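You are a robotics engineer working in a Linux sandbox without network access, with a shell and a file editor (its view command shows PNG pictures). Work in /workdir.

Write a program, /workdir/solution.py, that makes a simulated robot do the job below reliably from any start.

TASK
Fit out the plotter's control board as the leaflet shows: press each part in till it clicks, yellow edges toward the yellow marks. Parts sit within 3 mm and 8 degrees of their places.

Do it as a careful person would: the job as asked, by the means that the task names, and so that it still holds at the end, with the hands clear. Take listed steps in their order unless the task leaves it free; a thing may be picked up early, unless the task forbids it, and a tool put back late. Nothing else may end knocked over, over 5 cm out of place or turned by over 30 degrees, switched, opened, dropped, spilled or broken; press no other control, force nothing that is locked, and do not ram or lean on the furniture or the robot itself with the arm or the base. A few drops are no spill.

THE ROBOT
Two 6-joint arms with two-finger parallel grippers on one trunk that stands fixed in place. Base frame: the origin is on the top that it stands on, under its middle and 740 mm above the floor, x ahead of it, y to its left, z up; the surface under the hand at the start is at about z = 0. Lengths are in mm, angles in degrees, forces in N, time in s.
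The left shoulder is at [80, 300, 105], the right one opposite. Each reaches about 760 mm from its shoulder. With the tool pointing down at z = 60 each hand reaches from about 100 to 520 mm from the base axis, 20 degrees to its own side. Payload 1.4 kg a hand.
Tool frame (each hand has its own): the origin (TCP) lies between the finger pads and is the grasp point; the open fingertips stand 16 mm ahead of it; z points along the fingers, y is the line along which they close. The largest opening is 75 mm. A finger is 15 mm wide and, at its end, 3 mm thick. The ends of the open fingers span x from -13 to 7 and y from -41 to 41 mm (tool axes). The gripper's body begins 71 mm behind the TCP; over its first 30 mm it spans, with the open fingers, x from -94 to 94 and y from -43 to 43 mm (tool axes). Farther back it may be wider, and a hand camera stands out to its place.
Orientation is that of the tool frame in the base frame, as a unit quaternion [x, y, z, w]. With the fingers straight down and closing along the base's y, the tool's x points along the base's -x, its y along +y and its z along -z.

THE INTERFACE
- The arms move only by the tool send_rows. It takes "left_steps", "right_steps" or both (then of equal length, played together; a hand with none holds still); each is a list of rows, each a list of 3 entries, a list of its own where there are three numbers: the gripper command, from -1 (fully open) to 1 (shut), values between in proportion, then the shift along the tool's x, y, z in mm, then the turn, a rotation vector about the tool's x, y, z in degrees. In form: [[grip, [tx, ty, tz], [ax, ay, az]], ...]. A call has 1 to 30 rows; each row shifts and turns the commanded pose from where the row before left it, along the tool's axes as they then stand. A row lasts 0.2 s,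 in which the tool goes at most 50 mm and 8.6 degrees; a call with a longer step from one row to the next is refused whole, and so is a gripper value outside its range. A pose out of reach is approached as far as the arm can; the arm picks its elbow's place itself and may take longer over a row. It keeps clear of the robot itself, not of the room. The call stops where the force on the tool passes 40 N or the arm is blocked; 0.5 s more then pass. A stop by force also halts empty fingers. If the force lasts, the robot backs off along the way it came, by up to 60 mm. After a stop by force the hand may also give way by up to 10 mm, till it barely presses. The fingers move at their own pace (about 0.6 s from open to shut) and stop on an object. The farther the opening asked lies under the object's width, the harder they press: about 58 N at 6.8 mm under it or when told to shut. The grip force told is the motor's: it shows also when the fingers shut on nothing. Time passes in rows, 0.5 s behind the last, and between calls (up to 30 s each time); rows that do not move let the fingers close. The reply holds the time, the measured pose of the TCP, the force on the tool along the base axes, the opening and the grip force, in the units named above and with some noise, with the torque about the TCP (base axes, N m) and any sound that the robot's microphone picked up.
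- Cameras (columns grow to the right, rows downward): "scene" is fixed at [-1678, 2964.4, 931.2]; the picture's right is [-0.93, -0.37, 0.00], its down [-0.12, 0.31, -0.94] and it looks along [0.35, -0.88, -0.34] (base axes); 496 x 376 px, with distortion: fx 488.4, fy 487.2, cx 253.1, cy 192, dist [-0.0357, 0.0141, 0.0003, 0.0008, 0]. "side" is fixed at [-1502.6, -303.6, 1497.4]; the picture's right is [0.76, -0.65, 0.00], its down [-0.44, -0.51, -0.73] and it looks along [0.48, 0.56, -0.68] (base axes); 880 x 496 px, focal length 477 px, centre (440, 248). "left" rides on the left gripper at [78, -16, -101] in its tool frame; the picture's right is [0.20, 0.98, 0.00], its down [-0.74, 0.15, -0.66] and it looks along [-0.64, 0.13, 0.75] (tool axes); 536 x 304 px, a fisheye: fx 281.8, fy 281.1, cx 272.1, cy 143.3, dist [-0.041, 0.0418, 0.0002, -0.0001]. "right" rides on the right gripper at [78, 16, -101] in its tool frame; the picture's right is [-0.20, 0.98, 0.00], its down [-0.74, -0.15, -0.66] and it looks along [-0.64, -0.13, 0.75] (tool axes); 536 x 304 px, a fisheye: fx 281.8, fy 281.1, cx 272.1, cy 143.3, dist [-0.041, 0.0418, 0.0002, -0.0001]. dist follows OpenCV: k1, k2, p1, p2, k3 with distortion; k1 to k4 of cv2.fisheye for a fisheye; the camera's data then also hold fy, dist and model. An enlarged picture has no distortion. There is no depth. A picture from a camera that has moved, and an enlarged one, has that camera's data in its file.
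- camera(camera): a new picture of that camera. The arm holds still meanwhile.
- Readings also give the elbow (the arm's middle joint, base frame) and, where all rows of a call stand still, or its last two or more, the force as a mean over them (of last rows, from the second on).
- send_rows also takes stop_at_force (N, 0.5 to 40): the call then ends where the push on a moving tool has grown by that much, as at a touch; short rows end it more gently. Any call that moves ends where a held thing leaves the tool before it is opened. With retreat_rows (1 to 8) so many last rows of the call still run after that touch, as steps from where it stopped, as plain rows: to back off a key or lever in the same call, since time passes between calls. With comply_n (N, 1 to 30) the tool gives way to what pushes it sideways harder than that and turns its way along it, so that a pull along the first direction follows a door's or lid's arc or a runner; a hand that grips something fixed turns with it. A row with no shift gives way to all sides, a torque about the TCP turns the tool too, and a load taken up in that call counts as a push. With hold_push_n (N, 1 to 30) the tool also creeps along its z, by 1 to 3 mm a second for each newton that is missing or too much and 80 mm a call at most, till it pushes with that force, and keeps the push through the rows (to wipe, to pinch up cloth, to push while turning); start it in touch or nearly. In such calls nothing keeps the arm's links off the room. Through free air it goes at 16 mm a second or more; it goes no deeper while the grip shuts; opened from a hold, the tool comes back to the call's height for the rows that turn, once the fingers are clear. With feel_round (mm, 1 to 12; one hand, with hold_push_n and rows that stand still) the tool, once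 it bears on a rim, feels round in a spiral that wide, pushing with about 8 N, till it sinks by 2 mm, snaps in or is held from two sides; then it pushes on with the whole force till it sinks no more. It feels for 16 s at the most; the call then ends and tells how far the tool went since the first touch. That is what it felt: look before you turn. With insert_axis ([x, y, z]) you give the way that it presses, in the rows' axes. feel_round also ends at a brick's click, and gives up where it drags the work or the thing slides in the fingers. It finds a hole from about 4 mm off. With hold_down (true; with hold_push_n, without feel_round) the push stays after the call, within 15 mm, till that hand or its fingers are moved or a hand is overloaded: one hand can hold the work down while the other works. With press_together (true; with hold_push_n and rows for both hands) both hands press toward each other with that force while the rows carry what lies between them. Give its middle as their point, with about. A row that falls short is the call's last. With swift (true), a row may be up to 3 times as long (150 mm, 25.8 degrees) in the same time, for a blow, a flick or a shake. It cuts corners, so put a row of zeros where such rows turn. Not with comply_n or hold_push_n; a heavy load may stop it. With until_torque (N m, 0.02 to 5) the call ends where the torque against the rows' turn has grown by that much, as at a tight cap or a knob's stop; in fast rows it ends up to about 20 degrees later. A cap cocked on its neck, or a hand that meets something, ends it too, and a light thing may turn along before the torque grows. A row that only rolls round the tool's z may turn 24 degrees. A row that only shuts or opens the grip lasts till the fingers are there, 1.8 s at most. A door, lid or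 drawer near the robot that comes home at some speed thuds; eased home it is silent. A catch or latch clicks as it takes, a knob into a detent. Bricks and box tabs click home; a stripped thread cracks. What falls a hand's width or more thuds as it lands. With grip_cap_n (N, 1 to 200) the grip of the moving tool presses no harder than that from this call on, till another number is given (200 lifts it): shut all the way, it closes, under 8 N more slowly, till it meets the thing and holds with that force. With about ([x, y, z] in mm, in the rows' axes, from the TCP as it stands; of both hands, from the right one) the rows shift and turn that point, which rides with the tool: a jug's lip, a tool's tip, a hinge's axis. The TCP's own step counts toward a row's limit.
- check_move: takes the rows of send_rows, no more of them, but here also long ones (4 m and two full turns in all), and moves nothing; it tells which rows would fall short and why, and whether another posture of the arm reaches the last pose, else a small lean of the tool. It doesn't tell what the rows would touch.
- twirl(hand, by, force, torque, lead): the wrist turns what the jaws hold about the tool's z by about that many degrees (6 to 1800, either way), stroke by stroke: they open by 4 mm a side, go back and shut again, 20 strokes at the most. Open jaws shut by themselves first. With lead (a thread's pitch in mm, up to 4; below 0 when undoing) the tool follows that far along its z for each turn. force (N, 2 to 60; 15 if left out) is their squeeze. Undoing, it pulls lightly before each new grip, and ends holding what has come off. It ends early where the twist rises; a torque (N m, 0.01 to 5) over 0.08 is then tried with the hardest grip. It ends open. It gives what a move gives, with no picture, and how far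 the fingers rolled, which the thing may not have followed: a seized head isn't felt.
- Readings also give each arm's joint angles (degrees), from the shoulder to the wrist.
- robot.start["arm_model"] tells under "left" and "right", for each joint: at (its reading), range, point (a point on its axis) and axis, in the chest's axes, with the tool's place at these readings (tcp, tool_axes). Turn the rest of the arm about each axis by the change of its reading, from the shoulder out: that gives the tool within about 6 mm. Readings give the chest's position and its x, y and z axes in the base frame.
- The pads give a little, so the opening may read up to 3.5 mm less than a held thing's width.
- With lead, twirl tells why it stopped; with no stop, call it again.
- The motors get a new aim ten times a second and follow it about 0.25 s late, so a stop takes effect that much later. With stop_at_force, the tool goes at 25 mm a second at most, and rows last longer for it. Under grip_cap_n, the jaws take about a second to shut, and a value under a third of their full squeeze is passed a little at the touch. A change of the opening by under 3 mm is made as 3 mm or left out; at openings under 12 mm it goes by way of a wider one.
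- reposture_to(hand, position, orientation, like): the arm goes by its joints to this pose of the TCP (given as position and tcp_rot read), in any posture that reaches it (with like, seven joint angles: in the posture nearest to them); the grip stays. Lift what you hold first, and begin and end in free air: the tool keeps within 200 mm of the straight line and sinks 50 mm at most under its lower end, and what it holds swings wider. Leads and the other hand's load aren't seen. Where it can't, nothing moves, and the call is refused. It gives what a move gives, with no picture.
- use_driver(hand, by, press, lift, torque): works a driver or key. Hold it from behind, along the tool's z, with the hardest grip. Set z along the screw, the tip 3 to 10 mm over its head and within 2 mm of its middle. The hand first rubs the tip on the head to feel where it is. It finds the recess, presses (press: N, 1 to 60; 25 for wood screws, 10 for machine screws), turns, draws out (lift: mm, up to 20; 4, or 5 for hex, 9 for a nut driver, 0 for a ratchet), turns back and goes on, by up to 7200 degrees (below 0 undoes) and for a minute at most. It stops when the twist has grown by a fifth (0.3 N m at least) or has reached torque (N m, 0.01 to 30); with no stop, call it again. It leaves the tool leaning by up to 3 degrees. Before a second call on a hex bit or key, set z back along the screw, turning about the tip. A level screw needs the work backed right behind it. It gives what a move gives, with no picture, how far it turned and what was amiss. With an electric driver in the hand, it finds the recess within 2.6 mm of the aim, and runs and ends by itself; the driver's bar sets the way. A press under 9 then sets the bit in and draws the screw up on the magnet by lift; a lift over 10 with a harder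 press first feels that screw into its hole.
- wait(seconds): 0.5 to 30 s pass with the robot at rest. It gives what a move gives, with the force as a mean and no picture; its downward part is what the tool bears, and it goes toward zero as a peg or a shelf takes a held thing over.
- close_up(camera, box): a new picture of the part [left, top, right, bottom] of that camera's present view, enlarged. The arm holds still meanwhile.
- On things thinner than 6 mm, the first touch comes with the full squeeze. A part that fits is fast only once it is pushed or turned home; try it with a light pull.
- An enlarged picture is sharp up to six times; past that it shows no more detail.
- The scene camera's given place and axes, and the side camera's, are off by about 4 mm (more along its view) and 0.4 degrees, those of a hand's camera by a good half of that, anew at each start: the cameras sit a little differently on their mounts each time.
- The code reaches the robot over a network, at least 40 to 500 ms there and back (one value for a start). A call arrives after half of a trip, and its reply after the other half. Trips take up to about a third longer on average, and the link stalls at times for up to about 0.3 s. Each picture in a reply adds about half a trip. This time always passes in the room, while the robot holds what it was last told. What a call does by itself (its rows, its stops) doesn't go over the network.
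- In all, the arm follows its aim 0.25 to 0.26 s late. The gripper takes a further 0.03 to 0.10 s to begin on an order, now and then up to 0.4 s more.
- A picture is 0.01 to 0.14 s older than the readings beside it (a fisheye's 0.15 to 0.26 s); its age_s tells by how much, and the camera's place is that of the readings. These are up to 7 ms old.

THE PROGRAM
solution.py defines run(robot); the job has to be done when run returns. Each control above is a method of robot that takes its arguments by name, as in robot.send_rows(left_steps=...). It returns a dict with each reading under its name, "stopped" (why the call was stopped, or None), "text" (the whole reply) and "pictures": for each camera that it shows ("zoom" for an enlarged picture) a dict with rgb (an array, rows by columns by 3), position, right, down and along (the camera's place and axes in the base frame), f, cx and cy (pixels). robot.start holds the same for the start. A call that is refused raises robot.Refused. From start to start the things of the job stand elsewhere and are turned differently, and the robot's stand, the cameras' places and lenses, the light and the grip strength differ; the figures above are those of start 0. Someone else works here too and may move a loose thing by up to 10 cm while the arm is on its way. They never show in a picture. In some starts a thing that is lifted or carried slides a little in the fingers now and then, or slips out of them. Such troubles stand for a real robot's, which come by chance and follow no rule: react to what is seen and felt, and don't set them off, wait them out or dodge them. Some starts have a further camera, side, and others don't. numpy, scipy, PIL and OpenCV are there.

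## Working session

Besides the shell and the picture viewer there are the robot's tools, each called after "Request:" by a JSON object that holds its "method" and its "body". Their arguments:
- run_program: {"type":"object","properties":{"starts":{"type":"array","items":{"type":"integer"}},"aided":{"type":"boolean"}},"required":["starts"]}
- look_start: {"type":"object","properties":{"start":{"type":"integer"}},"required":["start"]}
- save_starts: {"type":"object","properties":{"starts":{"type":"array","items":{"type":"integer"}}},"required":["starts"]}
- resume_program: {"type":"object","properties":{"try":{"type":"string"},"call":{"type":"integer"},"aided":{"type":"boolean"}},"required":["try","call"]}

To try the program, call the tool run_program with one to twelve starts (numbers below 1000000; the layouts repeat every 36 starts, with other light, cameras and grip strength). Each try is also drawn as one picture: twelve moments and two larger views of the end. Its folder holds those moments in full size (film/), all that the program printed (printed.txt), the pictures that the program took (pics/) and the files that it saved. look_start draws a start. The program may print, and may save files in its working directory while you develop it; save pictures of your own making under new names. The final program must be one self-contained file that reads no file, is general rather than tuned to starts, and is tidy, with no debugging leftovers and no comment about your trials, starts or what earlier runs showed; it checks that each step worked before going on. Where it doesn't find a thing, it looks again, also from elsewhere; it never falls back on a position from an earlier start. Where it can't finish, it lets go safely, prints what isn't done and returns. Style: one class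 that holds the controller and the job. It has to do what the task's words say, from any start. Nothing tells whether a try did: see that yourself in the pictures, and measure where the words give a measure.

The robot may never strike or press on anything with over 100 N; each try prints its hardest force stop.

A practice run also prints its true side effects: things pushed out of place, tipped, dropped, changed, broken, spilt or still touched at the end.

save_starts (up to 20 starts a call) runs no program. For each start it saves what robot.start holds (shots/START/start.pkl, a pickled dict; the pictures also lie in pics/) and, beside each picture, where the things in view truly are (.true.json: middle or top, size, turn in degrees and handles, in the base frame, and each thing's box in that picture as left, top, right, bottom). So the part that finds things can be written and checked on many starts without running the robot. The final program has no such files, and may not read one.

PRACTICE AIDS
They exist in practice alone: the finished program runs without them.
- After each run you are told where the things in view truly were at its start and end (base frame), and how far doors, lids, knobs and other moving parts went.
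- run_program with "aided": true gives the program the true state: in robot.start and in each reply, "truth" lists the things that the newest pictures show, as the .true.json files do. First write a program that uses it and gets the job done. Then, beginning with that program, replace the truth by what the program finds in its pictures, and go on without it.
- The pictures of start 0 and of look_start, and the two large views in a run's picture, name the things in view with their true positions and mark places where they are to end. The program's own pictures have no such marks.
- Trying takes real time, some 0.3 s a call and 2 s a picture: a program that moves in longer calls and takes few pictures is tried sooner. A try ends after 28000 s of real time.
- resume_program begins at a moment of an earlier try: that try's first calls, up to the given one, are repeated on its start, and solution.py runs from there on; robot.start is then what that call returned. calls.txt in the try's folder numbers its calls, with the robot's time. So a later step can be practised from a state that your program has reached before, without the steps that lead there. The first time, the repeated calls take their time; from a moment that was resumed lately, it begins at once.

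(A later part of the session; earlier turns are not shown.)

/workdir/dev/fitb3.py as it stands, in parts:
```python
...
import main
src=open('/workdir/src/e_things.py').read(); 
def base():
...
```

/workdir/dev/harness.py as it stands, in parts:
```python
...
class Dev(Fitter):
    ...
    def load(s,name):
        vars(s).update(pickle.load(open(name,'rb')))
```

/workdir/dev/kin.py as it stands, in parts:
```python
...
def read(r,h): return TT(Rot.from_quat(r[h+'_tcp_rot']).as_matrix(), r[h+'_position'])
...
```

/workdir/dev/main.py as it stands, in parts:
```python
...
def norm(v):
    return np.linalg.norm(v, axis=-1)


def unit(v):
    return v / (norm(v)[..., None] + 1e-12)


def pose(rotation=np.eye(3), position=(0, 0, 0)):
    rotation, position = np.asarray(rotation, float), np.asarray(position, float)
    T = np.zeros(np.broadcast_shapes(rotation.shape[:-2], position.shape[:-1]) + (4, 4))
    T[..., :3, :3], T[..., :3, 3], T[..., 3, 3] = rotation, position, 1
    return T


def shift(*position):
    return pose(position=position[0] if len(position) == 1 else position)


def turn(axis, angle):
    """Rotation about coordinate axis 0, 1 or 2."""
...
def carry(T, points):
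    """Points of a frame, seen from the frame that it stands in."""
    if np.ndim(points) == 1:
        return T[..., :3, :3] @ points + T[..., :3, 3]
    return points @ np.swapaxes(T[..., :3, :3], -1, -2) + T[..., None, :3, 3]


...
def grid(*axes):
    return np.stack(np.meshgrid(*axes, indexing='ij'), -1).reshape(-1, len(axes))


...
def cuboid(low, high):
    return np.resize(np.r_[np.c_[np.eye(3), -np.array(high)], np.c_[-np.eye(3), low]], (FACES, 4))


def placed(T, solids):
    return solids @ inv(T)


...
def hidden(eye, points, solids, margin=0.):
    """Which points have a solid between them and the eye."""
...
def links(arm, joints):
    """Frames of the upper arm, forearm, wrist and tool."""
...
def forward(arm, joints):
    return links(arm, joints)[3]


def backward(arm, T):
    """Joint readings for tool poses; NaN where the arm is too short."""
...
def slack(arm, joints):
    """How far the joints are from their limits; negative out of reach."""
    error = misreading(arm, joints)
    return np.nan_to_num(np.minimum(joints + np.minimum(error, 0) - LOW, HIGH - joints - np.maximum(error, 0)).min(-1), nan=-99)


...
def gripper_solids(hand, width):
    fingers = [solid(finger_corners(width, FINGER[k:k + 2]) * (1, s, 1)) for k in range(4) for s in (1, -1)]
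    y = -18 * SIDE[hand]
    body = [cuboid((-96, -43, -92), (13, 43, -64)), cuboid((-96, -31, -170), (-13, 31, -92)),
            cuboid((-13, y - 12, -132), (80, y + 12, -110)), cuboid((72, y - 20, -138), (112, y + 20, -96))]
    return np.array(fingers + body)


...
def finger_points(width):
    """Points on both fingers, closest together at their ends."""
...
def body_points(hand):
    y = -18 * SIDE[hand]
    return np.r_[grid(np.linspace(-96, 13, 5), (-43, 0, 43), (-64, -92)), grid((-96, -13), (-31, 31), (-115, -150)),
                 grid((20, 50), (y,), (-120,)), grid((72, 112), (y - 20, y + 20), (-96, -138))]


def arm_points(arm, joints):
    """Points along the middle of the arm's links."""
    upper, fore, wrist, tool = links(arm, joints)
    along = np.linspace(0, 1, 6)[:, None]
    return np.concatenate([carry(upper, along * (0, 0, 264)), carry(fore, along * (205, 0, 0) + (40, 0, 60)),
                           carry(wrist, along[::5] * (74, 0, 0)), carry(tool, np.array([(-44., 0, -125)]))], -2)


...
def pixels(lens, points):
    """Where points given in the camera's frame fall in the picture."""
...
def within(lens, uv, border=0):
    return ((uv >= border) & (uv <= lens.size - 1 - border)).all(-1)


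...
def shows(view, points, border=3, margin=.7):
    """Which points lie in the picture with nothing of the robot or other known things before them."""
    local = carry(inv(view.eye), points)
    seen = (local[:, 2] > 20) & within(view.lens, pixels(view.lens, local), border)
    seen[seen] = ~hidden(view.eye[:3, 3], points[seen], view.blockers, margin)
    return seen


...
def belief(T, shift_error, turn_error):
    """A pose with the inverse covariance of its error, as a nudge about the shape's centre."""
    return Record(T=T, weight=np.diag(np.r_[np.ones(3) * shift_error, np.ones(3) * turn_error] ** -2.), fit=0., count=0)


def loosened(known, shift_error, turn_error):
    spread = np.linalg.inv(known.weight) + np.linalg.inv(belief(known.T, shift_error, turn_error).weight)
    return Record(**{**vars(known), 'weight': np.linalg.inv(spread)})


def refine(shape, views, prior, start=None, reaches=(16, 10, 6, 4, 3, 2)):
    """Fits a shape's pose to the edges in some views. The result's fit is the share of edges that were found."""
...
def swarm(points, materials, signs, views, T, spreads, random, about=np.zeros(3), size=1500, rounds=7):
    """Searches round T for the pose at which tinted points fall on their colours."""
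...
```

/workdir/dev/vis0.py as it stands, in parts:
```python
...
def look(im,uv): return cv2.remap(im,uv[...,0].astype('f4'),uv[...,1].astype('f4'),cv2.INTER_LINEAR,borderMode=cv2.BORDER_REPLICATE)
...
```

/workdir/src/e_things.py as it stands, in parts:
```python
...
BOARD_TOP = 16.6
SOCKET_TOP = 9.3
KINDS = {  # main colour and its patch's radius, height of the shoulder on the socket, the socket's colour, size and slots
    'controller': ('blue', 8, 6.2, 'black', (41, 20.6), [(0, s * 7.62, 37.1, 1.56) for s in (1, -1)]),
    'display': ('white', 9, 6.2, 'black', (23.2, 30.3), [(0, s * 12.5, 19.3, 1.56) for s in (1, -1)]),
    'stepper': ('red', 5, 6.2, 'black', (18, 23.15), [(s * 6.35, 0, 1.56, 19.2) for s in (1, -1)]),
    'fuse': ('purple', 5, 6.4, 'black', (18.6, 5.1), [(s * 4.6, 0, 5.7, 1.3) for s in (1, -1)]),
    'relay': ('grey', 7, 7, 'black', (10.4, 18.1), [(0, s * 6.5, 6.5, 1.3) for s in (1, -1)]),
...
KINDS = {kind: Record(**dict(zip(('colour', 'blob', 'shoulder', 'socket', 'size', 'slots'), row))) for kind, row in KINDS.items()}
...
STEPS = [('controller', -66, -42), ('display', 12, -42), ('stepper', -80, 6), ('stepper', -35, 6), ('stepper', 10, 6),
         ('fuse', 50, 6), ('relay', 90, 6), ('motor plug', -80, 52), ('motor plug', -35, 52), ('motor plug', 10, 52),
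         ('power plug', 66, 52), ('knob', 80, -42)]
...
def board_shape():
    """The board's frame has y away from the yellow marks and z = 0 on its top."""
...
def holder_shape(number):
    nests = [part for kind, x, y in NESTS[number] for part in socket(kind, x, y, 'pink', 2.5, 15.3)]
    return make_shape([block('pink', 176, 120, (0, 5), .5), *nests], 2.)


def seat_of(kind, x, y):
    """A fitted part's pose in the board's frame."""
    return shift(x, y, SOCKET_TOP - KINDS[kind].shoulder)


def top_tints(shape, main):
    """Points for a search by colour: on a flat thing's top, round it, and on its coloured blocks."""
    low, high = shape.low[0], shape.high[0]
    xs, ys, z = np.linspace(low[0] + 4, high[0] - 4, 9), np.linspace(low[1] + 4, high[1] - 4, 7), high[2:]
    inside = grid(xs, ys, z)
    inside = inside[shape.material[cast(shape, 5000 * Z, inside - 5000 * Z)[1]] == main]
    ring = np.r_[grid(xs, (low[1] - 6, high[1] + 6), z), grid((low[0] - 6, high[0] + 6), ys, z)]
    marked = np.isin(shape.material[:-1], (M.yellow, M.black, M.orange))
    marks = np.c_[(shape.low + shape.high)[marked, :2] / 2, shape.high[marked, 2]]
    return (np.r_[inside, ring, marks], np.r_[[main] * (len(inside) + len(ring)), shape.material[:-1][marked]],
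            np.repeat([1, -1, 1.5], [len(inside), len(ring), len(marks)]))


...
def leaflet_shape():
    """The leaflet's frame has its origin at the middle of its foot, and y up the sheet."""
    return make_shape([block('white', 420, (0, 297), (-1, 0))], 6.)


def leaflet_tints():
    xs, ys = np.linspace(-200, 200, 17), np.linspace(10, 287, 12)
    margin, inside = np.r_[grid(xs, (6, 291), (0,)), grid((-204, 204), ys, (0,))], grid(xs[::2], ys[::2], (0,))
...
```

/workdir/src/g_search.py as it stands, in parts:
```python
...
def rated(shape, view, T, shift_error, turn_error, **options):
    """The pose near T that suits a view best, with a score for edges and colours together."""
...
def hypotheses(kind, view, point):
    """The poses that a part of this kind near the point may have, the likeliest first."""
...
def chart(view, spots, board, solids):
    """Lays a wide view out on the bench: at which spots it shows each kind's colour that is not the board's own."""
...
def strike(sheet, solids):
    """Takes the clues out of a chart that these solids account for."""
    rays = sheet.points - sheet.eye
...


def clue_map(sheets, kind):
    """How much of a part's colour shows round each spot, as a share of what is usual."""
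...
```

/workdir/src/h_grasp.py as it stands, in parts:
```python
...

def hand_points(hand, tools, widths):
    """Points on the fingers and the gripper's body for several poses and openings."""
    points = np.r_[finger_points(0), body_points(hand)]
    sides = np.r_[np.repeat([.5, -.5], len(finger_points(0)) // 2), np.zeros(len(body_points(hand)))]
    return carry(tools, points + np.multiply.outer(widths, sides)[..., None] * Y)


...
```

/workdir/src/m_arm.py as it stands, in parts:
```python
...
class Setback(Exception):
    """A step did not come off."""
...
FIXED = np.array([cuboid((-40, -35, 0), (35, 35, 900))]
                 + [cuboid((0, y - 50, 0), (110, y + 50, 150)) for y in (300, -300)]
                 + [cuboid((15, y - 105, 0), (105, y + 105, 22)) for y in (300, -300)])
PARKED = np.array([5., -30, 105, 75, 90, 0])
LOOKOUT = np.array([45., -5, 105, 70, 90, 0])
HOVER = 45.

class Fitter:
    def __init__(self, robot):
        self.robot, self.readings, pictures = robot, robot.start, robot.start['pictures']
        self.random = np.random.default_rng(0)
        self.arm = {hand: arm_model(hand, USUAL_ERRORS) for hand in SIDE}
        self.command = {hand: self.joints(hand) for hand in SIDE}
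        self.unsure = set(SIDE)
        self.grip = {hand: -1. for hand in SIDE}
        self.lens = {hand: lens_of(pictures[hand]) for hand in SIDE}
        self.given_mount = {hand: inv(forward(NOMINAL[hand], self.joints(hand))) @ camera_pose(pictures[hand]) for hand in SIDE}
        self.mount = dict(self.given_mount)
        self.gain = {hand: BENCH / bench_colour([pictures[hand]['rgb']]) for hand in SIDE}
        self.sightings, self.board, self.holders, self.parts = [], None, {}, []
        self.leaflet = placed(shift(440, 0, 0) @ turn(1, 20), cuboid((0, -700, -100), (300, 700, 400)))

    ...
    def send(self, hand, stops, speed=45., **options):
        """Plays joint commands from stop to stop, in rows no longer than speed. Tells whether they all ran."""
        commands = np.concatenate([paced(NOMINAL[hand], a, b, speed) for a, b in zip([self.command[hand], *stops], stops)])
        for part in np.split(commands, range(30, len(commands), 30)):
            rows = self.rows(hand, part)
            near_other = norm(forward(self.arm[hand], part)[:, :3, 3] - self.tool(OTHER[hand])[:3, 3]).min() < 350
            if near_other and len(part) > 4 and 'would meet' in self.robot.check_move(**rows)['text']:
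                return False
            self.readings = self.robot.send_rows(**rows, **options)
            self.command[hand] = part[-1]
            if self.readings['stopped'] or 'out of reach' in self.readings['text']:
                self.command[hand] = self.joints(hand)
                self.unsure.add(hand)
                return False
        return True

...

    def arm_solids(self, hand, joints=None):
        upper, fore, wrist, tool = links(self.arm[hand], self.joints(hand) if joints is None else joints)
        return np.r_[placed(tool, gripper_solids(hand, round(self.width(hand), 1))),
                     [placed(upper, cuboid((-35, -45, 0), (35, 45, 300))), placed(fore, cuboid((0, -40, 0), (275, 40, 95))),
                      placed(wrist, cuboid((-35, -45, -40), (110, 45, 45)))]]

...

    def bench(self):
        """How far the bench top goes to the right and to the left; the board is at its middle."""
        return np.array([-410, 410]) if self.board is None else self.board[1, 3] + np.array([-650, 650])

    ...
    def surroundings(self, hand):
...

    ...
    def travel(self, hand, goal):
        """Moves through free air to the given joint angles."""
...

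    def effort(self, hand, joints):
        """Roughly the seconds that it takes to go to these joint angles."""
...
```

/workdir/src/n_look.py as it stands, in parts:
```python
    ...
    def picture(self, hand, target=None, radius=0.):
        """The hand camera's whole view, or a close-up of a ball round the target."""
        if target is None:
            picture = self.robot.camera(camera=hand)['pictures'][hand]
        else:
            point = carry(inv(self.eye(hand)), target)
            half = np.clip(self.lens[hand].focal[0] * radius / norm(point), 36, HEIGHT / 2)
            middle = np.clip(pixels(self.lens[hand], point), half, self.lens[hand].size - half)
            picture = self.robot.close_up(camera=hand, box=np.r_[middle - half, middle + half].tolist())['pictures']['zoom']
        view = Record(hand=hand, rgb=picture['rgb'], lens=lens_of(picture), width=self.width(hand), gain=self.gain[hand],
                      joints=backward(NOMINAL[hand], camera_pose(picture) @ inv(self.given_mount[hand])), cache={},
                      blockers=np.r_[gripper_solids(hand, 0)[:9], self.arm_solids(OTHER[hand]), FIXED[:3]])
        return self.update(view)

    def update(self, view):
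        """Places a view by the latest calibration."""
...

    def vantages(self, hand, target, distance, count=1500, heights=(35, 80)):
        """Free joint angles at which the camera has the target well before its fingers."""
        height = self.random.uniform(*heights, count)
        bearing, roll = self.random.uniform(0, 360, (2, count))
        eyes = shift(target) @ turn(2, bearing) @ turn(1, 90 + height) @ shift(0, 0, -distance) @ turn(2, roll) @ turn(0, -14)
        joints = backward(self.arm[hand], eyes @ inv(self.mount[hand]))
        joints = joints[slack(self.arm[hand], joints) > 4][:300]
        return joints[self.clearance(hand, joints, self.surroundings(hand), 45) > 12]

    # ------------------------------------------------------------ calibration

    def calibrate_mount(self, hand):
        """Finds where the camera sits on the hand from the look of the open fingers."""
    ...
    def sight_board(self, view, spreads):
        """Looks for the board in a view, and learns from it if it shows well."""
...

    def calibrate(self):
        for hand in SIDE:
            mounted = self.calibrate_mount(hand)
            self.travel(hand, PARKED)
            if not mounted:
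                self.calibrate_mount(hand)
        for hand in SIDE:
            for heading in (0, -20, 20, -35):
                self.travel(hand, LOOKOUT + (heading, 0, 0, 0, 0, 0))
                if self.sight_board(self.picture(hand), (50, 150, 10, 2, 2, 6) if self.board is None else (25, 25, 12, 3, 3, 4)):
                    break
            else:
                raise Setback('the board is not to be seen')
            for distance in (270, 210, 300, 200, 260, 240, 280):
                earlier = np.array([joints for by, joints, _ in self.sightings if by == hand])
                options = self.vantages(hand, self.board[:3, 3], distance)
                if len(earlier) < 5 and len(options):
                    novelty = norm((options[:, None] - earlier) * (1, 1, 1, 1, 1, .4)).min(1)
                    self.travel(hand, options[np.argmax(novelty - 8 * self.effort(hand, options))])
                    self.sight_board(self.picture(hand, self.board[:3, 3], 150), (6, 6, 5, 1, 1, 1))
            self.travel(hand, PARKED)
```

```bash
cd /workdir; sed -i "s/'display': ('white', 9,/'display': ('grey', 9,/" src/e_things.py
python3 - <<'E'
s=open('src/e_things.py').read()
a=s.index("def seat_of"); b=s.index("def top_tints")
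s=s[:a]+'''def seats_of(kind, x, y):
    """The poses in the board's frame that a fitted part may have."""
    return shift(x, y, SOCKET_TOP - KINDS[kind].shoulder) @ turn(2, np.arange(0, 360, {'knob': 15, 'fuse': 180}.get(kind, 360)))


'''+s[b:]
open('src/e_things.py','w').write(s)

s=open('src/h_grasp.py').read()
a=s.index("def hand_points")
s=s[:a]+'''def some(ways, index):
    return Record(**{name: values[index] for name, values in vars(ways).items()})


def cheapest(ways, cost, count, random):
    """A varied choice of the grasps with the least cost, which is added to their own."""
    total = ways.cost + cost
    index = np.argsort(total + 2 * random.gumbel(size=len(total)))[:min(count, np.isfinite(total).sum())]
    return some(Record(tool=ways.tool, width=ways.width, cost=total), index)


def one_way(tool, width):
    return Record(tool=tool[None], width=np.array([width]), cost=np.zeros(1))


def hand_points(hand, tools, widths):
    """Points on the fingers and the gripper's body for several poses and openings."""
    points = np.r_[finger_points(0), body_points(hand)]
    sides = np.r_[np.repeat([.5, -.5], len(finger_points(0)) // 2), np.zeros(len(body_points(hand)))]
    return carry(tools, points + np.multiply.outer(widths, sides)[..., None] * Y)


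def reserve(hand):
    """How much farther off than its fingertips each of the hand's points is to keep."""
    return np.clip(.1 * (4 - hand_points(hand, np.eye(4), 0)[:, 2]), 0, 8)


def near(solids, point, distance):
    return solids[(solids @ np.r_[point, 1]).max(1) < distance]


def room(hand, tools, widths, solids):
    """The least gap between the hand and the solids or the bench top."""
    points, extra = hand_points(hand, tools, widths), reserve(hand)
    tips, middle = extra < 2.1, tools[:, :3, 3].mean(0)
    gaps = np.concatenate([gap(points[:, tips], near(solids, middle, 75)), gap(points[:, ~tips], near(solids, middle, 210))], 1)
    return np.minimum((gaps - np.r_[extra[tips], extra[~tips]]).min(1), (points[..., 2] - extra + 1.5).min(1))


def passing(shape, giver, giving, taking):
    """For each grasp of the giver and each of the other hand, the cost of passing a part between them."""
    taker, cost = OTHER[giver], np.full((len(giving.width), len(taking.width)), np.inf)
    points, extra = hand_points(giver, giving.tool, giving.width + 4).astype('f4'), 1.5 * reserve(giver)
    tips, corners = extra < 3.1, (shape.centre + shape.corners[::3]) / 2
    for k, (tool, width) in enumerate(zip(taking.tool, taking.width)):
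        solids = placed(tool, gripper_solids(taker, round(width) + 2))
        solids = np.r_[solids, placed(tool, gripper_solids(taker, round(width) + 10)[:8])]
        index = np.nonzero(giving.tool[:, :3, 2] @ tool[:3, 2] < .3)[0]
        space = (gap(points[index][:, tips], solids[[0, 1, 2, 3, 12, 13, 14, 15]]) - extra[tips]).min(1)
        index, space = index[space > 1], space[space > 1]
        space = np.minimum(space, (gap(points[index][:, ~tips], solids) - extra[~tips]).min(1))
        cost[index[space > 1], k] = 14 / space[space > 1] + 4 * (1 + giving.tool[index[space > 1], :3, 2] @ tool[:3, 2])
    return cost
'''
s=s.replace("    tips, corners = extra < 3.1, (shape.centre + shape.corners[::3]) / 2\n","    tips = extra < 3.1\n").replace("def passing(shape, giver,","def passing(giver,")
open('src/h_grasp.py','w').write(s)

s=open('src/m_arm.py').read()
s=s.replace("HOVER = 45.","CRUISE = 60.")
s=s.replace("self.sightings, self.board, self.holders, self.parts = [], None, {}, []","self.sightings, self.overviews, self.board, self.holders, self.parts = [], [], None, {}, []\n        self.fitted, self.clicked = {}, False")
s=s.replace("""            self.readings = self.robot.send_rows(**rows, **options)
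""","""            self.readings = self.robot.send_rows(**rows, **options)
            self.clicked |= any(sound in self.readings.get('heard', '') for sound in ('snap', 'click'))
""")
a=s.index("    def arm_solids("); b=s.index("    def bench(")
s=s[:a]+'''    def load(self, hand):
        return next((part for part in self.parts if part.hand == hand), None)

    def arm_solids(self, hand, joints=None):
        upper, fore, wrist, tool = links(self.arm[hand], self.joints(hand) if joints is None else joints)
        return np.r_[placed(tool, gripper_solids(hand, round(self.width(hand), 1))),
                     [placed(wrist, cuboid((-35, -45, -40), (110, 45, 45))), placed(fore, cuboid((0, -40, 0), (275, 40, 95))),
                      placed(upper, cuboid((-35, -45, 0), (35, 45, 300)))]]

    def clearance(self, hand, joints, solids, floor=0.):
        """The least gap between the arm with its load and the solids or a level floor, for each set of joint angles."""
        points, part = np.r_[finger_points(round(self.width(hand)))[::7], body_points(hand)], self.load(hand)
        if part:
            points = np.r_[points, carry(part.held, part.shape.corners[::3])]
        points, limbs = carry(forward(self.arm[hand], joints), points), arm_points(self.arm[hand], joints)
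        own = norm(points[..., None, :] - limbs[..., None, :6, :]).min((-1, -2)) - 45
        return np.min([gap(points, solids).min(-1), points[..., 2].min(-1) - floor, own,
                       gap(limbs[..., 4:, :], solids).min(-1) - 40], 0)

'''+s[b:]
s+='''
    def park(self, hand):
        """Takes a hand up and out of the other's way."""
        options = PARKED - np.outer((0,) if self.board is None else (55, 40, 25, 10, 0), np.eye(6)[0])
        goal = options[np.argmax(np.minimum(self.clearance(hand, options, self.furniture()), 30))]
        if np.abs(self.joints(hand) - goal).max() > 3:
            self.travel(hand, goal)
'''
open('src/m_arm.py','w').write(s)

s=open('src/n_look.py').read()
s=s.replace("blockers=np.r_[gripper_solids(hand, 0)[:9], self.arm_solids(OTHER[hand]), FIXED[:3]])","blockers=np.r_[gripper_solids(hand, 0)[:9], self.arm_solids(OTHER[hand]), self.arm_solids(hand)[-1:], FIXED[:3]])")
a=s.index("    def vantages("); b=s.index("    # ------------------------------------------------------------ calibration")
s=s[:a]+'''    def postures(self, hand, eyes):
        """The free joint angles that put the camera at some of these poses."""
        joints = backward(self.arm[hand], eyes @ inv(self.mount[hand]))
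        joints = joints[slack(self.arm[hand], joints) > 4][:300]
        return joints[self.clearance(hand, joints, self.surroundings(hand), 45) > 12]

    def vantages(self, hand, target, distance, heights=(35, 80), count=1500):
        """Free joint angles at which the camera has the target well before its fingers."""
        height = self.random.uniform(*heights, count)
        bearing, roll = self.random.uniform(0, 360, (2, count))
        return self.postures(hand, shift(target) @ turn(2, bearing) @ turn(1, 90 + height) @ shift(0, 0, -distance)
                             @ turn(2, roll) @ turn(0, -14))

    def sees(self, hand, joints, points):
        """Which points the camera has in plain view at these joint angles."""
        eye = forward(self.arm[hand], joints) @ self.mount[hand]
        local = carry(inv(eye), points)
        seen = (local[:, 2] > 50) & within(self.lens[hand], pixels(self.lens[hand], local), 5)
        solids = np.r_[self.arm_solids(hand, joints)[[*range(9), -1]], FIXED, [self.leaflet], self.arm_solids(OTHER[hand])[8:]]
        seen[seen] = ~hidden(eye[:3, 3], points[seen], solids, 2)
        return seen

'''+s[b:]
a=s.index("    def calibrate(self)")
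s=s[:a]+'''    def calibrate(self):
        for hand in SIDE:
            mounted = self.calibrate_mount(hand)
            self.park(hand)
            if not mounted:
                self.calibrate_mount(hand)
        for hand in SIDE:
            for heading in (0, -20, 20, -35):
                self.travel(hand, LOOKOUT + (heading, 0, 0, 0, 0, 0))
                self.overviews.append(self.picture(hand))
                if self.sight_board(self.overviews[-1], (50, 150, 10, 2, 2, 6) if self.board is None else (25, 25, 12, 3, 3, 4)):
                    break
            else:
                raise Setback('the board is not to be seen')
            self.park(OTHER[hand])
            for distance in (270, 210, 300, 200, 260, 240, 280, 330):
                earlier = np.array([joints for by, joints, _ in self.sightings if by == hand])
                options = self.vantages(hand, self.board[:3, 3], distance)
                if len(earlier) < 5 and len(options):
                    novelty = norm((options[:, None] - earlier) * (1, 1, 1, 1, 1, .4)).min(1)
                    with suppress(Setback):
                        self.travel(hand, options[np.argmax(novelty - 15 * self.effort(hand, options))])
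                        self.sight_board(self.picture(hand, self.board[:3, 3], 150), (6, 6, 5, 1, 1, 1))
                        if distance > 250:
                            self.overviews.append(self.picture(hand))
            self.park(hand)
'''
open('src/n_look.py','w').write(s)
E
cat > src/o_survey.py <<'E'
    # ------------------------------------------------------------ finding things

    def loose(self):
        return [part for part in self.parts if not part.hand and part not in self.fitted.values()]

    def lying(self, but=None):
        """The solids of the parts that no hand holds."""
        return np.concatenate([np.zeros((0, FACES, 4)), *(placed(part.T, part.shape.solids) for part in self.parts
                                                          if part is not but and not part.hand)])

    def things(self, but=None):
        """The solids of all that lies on the bench."""
        return np.concatenate([placed(self.board, board_shape().solids), self.lying(but),
                               *(placed(T, holder_shape(number).solids) for number, T in self.holders.items())])

    def masked(self, view, but=None):
        """The view with all parts but one as things that may hide others."""
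        held = [placed(self.tool(part.hand) @ part.held, part.shape.solids) for part in self.parts if part.hand and part is not but]
        return Record(**{**vars(view), 'blockers': np.concatenate([view.blockers, self.lying(but), *held])})

    def place_leaflet(self, views):
        guess = shift(530, self.board[1, 3], 0) @ turn(2, -90) @ turn(0, 64)
        start = swarm(*leaflet_tints(), views, guess, (35, 100, 1, .3, .3, 6), self.random, size=1200, rounds=8)[0]
        found = refine(leaflet_shape(), views, belief(start, (15, 15, 1), (.3, .3, 4)), reaches=(8, 6, 4, 3, 2))
        if found.fit > .35 and found.count > 150:
            self.leaflet = placed(found.T, cuboid((-215, -5, -130), (215, 302, 4)))
        return found.fit > .5 and found.count > 150

    def place_holder(self, number, views):
        shape = holder_shape(number)
        guess = self.holders.get(number, self.board @ shift(540 * number - 270, 0, -BOARD_TOP))
        views = [view for view in views if shows(view, guess[None, :3, 3] + grid((-40, 40), (-60, 60), (5,))).sum() > 1][-4:]
        if not views:
            return False
        start = swarm(*top_tints(shape, M.pink), views, guess, (40, 40, 1, .2, .2, 14), self.random, size=1000)[0]
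        found = refine(shape, views, belief(start, (10, 10, 1), (.3, .3, 5)), reaches=(6, 4, 3, 2))
        if found.fit > .4 and found.count > 300:
            self.holders[number] = found.T
        return found.fit > .5 and found.count > 300

    def spots(self):
        """Where the middle of a part may be, and how likely that is."""
        spots = SPOTS.copy()
        x, y, _ = np.abs(carry(inv(self.board), spots)).T
        spots[(x < 112) & (y < 75), 2] += BOARD_TOP
        reach = np.hypot(spots[:, 0] - 60, np.abs(spots[:, 1]) - 300)
        chance = (x < 625) * (reach < 700) * (spots[:, 0] > 0) * np.exp(-.5 * (x / 420) ** 2 - .5 * (y / 260) ** 2)
        return spots, chance

    def overlook(self, wanted):
        """Takes a wide picture of the spots that are wanted most."""
        spots, best = self.spots()[0], (0, None, None)
        points = spots[self.random.choice(len(spots), 250, p=wanted / wanted.sum())]
        for hand in SIDE:
            targets = points[self.random.integers(len(points), size=1500)]
            bearing, roll, height, distance = self.random.uniform((0, 0, 50, 280), (360, 360, 90, 420), (1500, 4)).T
            eyes = shift(targets) @ turn(2, bearing) @ turn(1, 90 + height) @ shift(-distance[:, None] * Z) @ turn(2, roll) @ turn(0, -10)
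            for joints in self.postures(hand, eyes)[:40]:
                eye = (forward(self.arm[hand], joints) @ self.mount[hand])[:3, 3]
                gain = self.sees(hand, joints, points[norm(points - eye) < 1.8 * eye[2]]).sum() / (12 + self.effort(hand, joints))
                best = max(best, (gain, hand, joints), key=lambda option: option[0])
        _, hand, joints = best
        if hand is None:
            raise Setback('there is no place to look from')
        self.park(OTHER[hand])
        self.travel(hand, joints)
        return self.picture(hand)

    def view_cost(self, hand, joints, point, earlier):
        """How badly a point shows from a posture; also when that is too much like earlier lines of sight."""
        sight = point - (forward(self.arm[hand], joints) @ self.mount[hand])[:3, 3]
        alike = max((unit(sight) @ unit(point - eye) for eye in earlier), default=0)
        hidden_share = 1 - self.sees(hand, joints, point + grid((-22, 22), (-22, 22), (8,))).mean()
        return 40 * hidden_share + max(norm(sight) - 240, 0) / 15 + 40 * max(unit(sight)[2] + .62, 0) + 60 * max(alike - .75, 0)

    def face(self, point, earlier=()):
        """Brings a camera to where it sees a point well, unless one is there. Returns its hand."""
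        options = [(self.view_cost(hand, self.joints(hand), point, earlier), hand, None) for hand in SIDE]
        if min(options)[0] < 4:
            return min(options)[1]
        for hand, distance in itertools.product(SIDE, (205, 270, 340)):
            postures = self.vantages(hand, point, distance, (42, 75), 500)
            for joints in postures[np.argsort(self.effort(hand, postures) + self.random.uniform(0, 2, len(postures)))[:14]]:
                options.append((self.view_cost(hand, joints, point, earlier) + self.effort(hand, joints) + 1, hand, joints))
        _, hand, joints = min(options, key=lambda option: option[0])
        if joints is not None:
            self.park(OTHER[hand])
            self.travel(hand, joints)
        return hand

    def examine(self, point, kinds, earlier):
        """Takes a close look at a clue. Returns the part that is there, if any, and where the camera was."""
        view = self.masked(self.picture(self.face(point, earlier), point, 42))
        kind, found = max(((kind, hypotheses(kind, view, point)[0]) for kind in kinds), key=lambda entry: entry[1].score)
        part = Part(kind, found, view)
        if found.good and -8 < part.bottom() < 36 and gap(part.middle(), self.lying()) > 2:
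            self.parts.append(part)
            return part, view.eye[:3, 3]
        return None, view.eye[:3, 3]

    def study(self, part):
        """Looks at a part from other sides, till two views agree on its pose. Forgets it if it isn't there."""
        eyes = [part.view.eye[:3, 3]]
        for _ in range(3):
            view = self.masked(self.picture(self.face(part.middle(), eyes), part.middle(), part.shape.radius + 16), part)
            eyes.append(view.eye[:3, 3])
            fresh = hypotheses(part.kind, view, part.middle())[:3] + [rated(part.shape, view, part.T, 3, 4)]
            new, old = max(((new, rated(part.shape, part.view, new.T, 3, 3)) for new in fresh),
                           key=lambda pair: pair[0].score + pair[1].score)
            if new.good:
                part.note(old if old.good else new, part.view if old.good else view, belief(new.T, 30, 30))
                if old.good:
                    part.note(new, view, loosened(part, 1.5, .5))
                    part.sure = True
                    return
        self.parts.remove(part)

    def missing(self):
        return Counter(kind for kind, _, _ in STEPS) - Counter(part.kind for part in self.parts)

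    def leads(self, sheets, misses, least):
        """The spots where missing parts seem to be, each with the kinds that it may be."""
        spots, chance = self.spots()
        maps = {kind: clue_map(sheets, kind) * (chance > 0) for kind in self.missing()}
        for point, kinds, _ in misses:
            for kind in maps.keys() & kinds:
                maps[kind][norm(spots - point) < 20] *= .55
        leads = []
        for kind, values in maps.items():
            k = values.argmax()
            if values[k] > least:
                leads.append((spots[k].astype(float), [other for other in maps if maps[other][k] >= .6 * values[k]], values[k]))
        return leads

    def nearness(self, point, earlier=()):
        return min(self.view_cost(hand, self.joints(hand), point, earlier) for hand in SIDE)

    def search(self, around=None, rounds=16):
        """Looks over the bench till all parts are found, first of all round a given point."""
        spots, chance = self.spots()
        if around is not None:
            chance = chance * (.02 + np.exp(-.5 * (norm(spots - around) / 70) ** 2))
        views, self.overviews = [self.update(view) for view in self.overviews], []
        furniture = [partial(self.place_holder, number) for number in (0, 1)] + [self.place_leaflet] * bool(views)
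        sheets, misses, seen = [], [], np.zeros(len(spots))
        for count in range(rounds):
            if count or not views:
                with suppress(Setback):
                    views.append(self.overlook(chance * .15 ** seen))
            furniture = [place for place in furniture if not (views and place(views))]
            for view in views[len(sheets):]:
                sheets.append(chart(view, spots, self.board, np.r_[FIXED[3:], [self.leaflet - (0, 0, 0, 6)]]))
                strike(sheets[-1], self.lying())
                seen[sheets[-1].index] += 1
            while sheets and self.follow_lead(sheets, misses, max(.4 - .035 * count, .1)):
                pass
            if not self.missing():
                return

    def follow_lead(self, sheets, misses, least):
        """Takes the handiest close look that is due. Tells whether there was one."""
        looks = [(self.nearness(point) - 10 * strength, point, kinds, None) for point, kinds, strength in self.leads(sheets, misses, least)]
        looks += [(self.nearness(part.middle(), [part.view.eye[:3, 3]]), part.middle(), None, part) for part in self.loose() if not part.sure]
        if not looks:
            return False
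        _, point, kinds, part = min(looks, key=lambda look: look[0])
        try:
            if part:
                self.study(part)
            else:
                part, eye = self.examine(point, kinds, [eye for other, _, eye in misses if norm(other - point) < 25])
                misses.append((point, [] if part else kinds, eye))
        except Setback:
            self.parts = [other for other in self.parts if other is not part]
            misses.append((point, list(KINDS), point + Z))
            return True
        if part and part.sure:
            for sheet in sheets:
                strike(sheet, placed(part.T, part.shape.solids))
        elif part not in self.parts and part:
            misses.append((point, [part.kind], part.view.eye[:3, 3]))
        return True
E
echo
```

```text
(no output)
```

```bash
cd /workdir; ls -la src dev; wc -l src/*.py
```

```text
dev:
total 634920
drwxr-xr-x 3 agent agent      4096 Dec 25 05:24 .
drwxr-xr-x 8 agent agent      4096 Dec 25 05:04 ..
-rw-r--r-- 1 agent agent      2477 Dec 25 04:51 P.pkl
drwxr-xr-x 2 agent agent      4096 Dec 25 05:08 __pycache__
-rw-r--r-- 1 agent agent       622 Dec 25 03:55 an1.py
-rw-r--r-- 1 agent agent      2200 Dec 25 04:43 an2.py
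-rw-r--r-- 1 agent agent      1869 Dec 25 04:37 an3.py
-rw-r--r-- 1 agent agent      1319 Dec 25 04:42 an4.py
-rw-r--r-- 1 agent agent       638 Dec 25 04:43 an5.py
-rw-r--r-- 1 agent agent       883 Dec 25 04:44 an6.py
-rw-r--r-- 1 agent agent     57157 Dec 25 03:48 board.pkl
-rw-r--r-- 1 agent agent     57198 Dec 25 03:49 board2.pkl
-rw-r--r-- 1 agent agent 524391946 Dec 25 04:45 boardobs.pkl
-rw-r--r-- 1 agent agent      3230 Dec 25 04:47 bundle.py
-rw-r--r-- 1 agent agent       631 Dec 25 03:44 byname.py
-rw-r--r-- 1 agent agent      1365 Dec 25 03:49 calib.py
-rw-r--r-- 1 agent agent       937 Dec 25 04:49 colfit.py
-rw-r--r-- 1 agent agent      1680 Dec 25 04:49 colours.py
-rw-r--r-- 1 agent agent      1501 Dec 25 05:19 dv.py
-rw-r--r-- 1 agent agent      3291 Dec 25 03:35 ex.py
-rw-r--r-- 1 agent agent      3666 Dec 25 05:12 exp_insert.py
-rw-r--r-- 1 agent agent      2619 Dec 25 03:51 fit_controller.pkl
-rw-r--r-- 1 agent agent      2072 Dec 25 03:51 fit_display.pkl
-rw-r--r-- 1 agent agent      2434 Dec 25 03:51 fit_fuse.pkl
-rw-r--r-- 1 agent agent      3994 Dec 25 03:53 fit_knob.pkl
-rw-r--r-- 1 agent agent     10079 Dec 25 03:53 fit_motor.pkl
-rw-r--r-- 1 agent agent      1699 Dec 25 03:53 fit_power.pkl
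-rw-r--r-- 1 agent agent      4090 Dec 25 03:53 fit_relay.pkl
-rw-r--r-- 1 agent agent      8148 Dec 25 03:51 fit_stepper.pkl
-rw-r--r-- 1 agent agent      1461 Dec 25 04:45 fitb3.py
-rw-r--r-- 1 agent agent      3309 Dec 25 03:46 fitboard.py
-rw-r--r-- 1 agent agent       626 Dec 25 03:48 fitboard2.py
-rw-r--r-- 1 agent agent      1353 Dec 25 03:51 fitparts.py
-rw-r--r-- 1 agent agent      2633 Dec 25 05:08 harness.py
-rw-r--r-- 1 agent agent 124858797 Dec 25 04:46 holderobs.pkl
-rw-r--r-- 1 agent agent      2430 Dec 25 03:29 kin.py
-rw-r--r-- 1 agent agent       798 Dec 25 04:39 label.py
-rw-r--r-- 1 agent agent    104151 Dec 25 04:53 labels.pkl
-rw-r--r-- 1 agent agent    105089 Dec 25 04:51 labels2.pkl
-rw-r--r-- 1 agent agent     67754 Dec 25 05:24 main.py
-rw-r--r-- 1 agent agent      1813 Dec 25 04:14 mounts.pkl
-rw-r--r-- 1 agent agent       669 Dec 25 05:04 mv.py
-rw-r--r-- 1 agent agent      3266 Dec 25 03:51 parts0.py
-rw-r--r-- 1 agent agent      3337 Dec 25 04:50 parts1.py
-rw-r--r-- 1 agent agent      1087 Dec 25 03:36 rect.py
-rw-r--r-- 1 agent agent    253172 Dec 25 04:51 samples.pkl
-rw-r--r-- 1 agent agent      3967 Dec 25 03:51 search0.py
-rw-r--r-- 1 agent agent       542 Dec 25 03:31 show.py
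-rw-r--r-- 1 agent agent      2151 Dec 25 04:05 survey_sel.py
-rw-r--r-- 1 agent agent       412 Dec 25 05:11 sv.py
-rw-r--r-- 1 agent agent      1249 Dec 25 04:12 t1.py
-rw-r--r-- 1 agent agent       903 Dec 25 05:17 t10.py
-rw-r--r-- 1 agent agent       913 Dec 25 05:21 t11.py
-rw-r--r-- 1 agent agent      1213 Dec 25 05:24 t12.py
-rw-r--r-- 1 agent agent       415 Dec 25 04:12 t2.py
-rw-r--r-- 1 agent agent      2490 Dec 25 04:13 t3.py
-rw-r--r-- 1 agent agent       913 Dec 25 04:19 t4.py
-rw-r--r-- 1 agent agent       444 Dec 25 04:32 t5.py
-rw-r--r-- 1 agent agent       423 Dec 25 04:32 t6.py
-rw-r--r-- 1 agent agent      1056 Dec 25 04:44 t7.py
-rw-r--r-- 1 agent agent       257 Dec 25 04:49 t8.py
-rw-r--r-- 1 agent agent      1267 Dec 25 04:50 t9.py
-rw-r--r-- 1 agent agent      8144 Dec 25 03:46 vis0.py

src:
total 116
drwxr-xr-x 2 agent agent  4096 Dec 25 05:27 .
drwxr-xr-x 8 agent agent  4096 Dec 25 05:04 ..
-rw-r--r-- 1 agent agent  9583 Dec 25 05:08 a_geom.py
-rw-r--r-- 1 agent agent  5399 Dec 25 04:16 b_shape.py
-rw-r--r-- 1 agent agent   363 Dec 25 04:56 build.py
-rw-r--r-- 1 agent agent  1407 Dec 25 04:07 c_view.py
-rw-r--r-- 1 agent agent 10775 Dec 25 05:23 d_seeing.py
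-rw-r--r-- 1 agent agent  8330 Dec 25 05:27 e_things.py
-rw-r--r-- 1 agent agent  8145 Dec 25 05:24 g_search.py
-rw-r--r-- 1 agent agent  5609 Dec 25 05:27 h_grasp.py
-rw-r--r-- 1 agent agent   889 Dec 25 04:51 looks.txt
-rw-r--r-- 1 agent agent 10371 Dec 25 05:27 m_arm.py
-rw-r--r-- 1 agent agent  6891 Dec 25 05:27 n_look.py
-rw-r--r-- 1 agent agent 10496 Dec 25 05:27 o_survey.py
-rw-r--r-- 1 agent agent  3897 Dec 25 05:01 p_parts.py
  253 src/a_geom.py
  100 src/b_shape.py
    6 src/build.py
   37 src/c_view.py
  195 src/d_seeing.py
  138 src/e_things.py
  156 src/g_search.py
   96 src/h_grasp.py
  190 src/m_arm.py
  120 src/n_look.py
  182 src/o_survey.py
   65 src/p_parts.py
 1538 total
```

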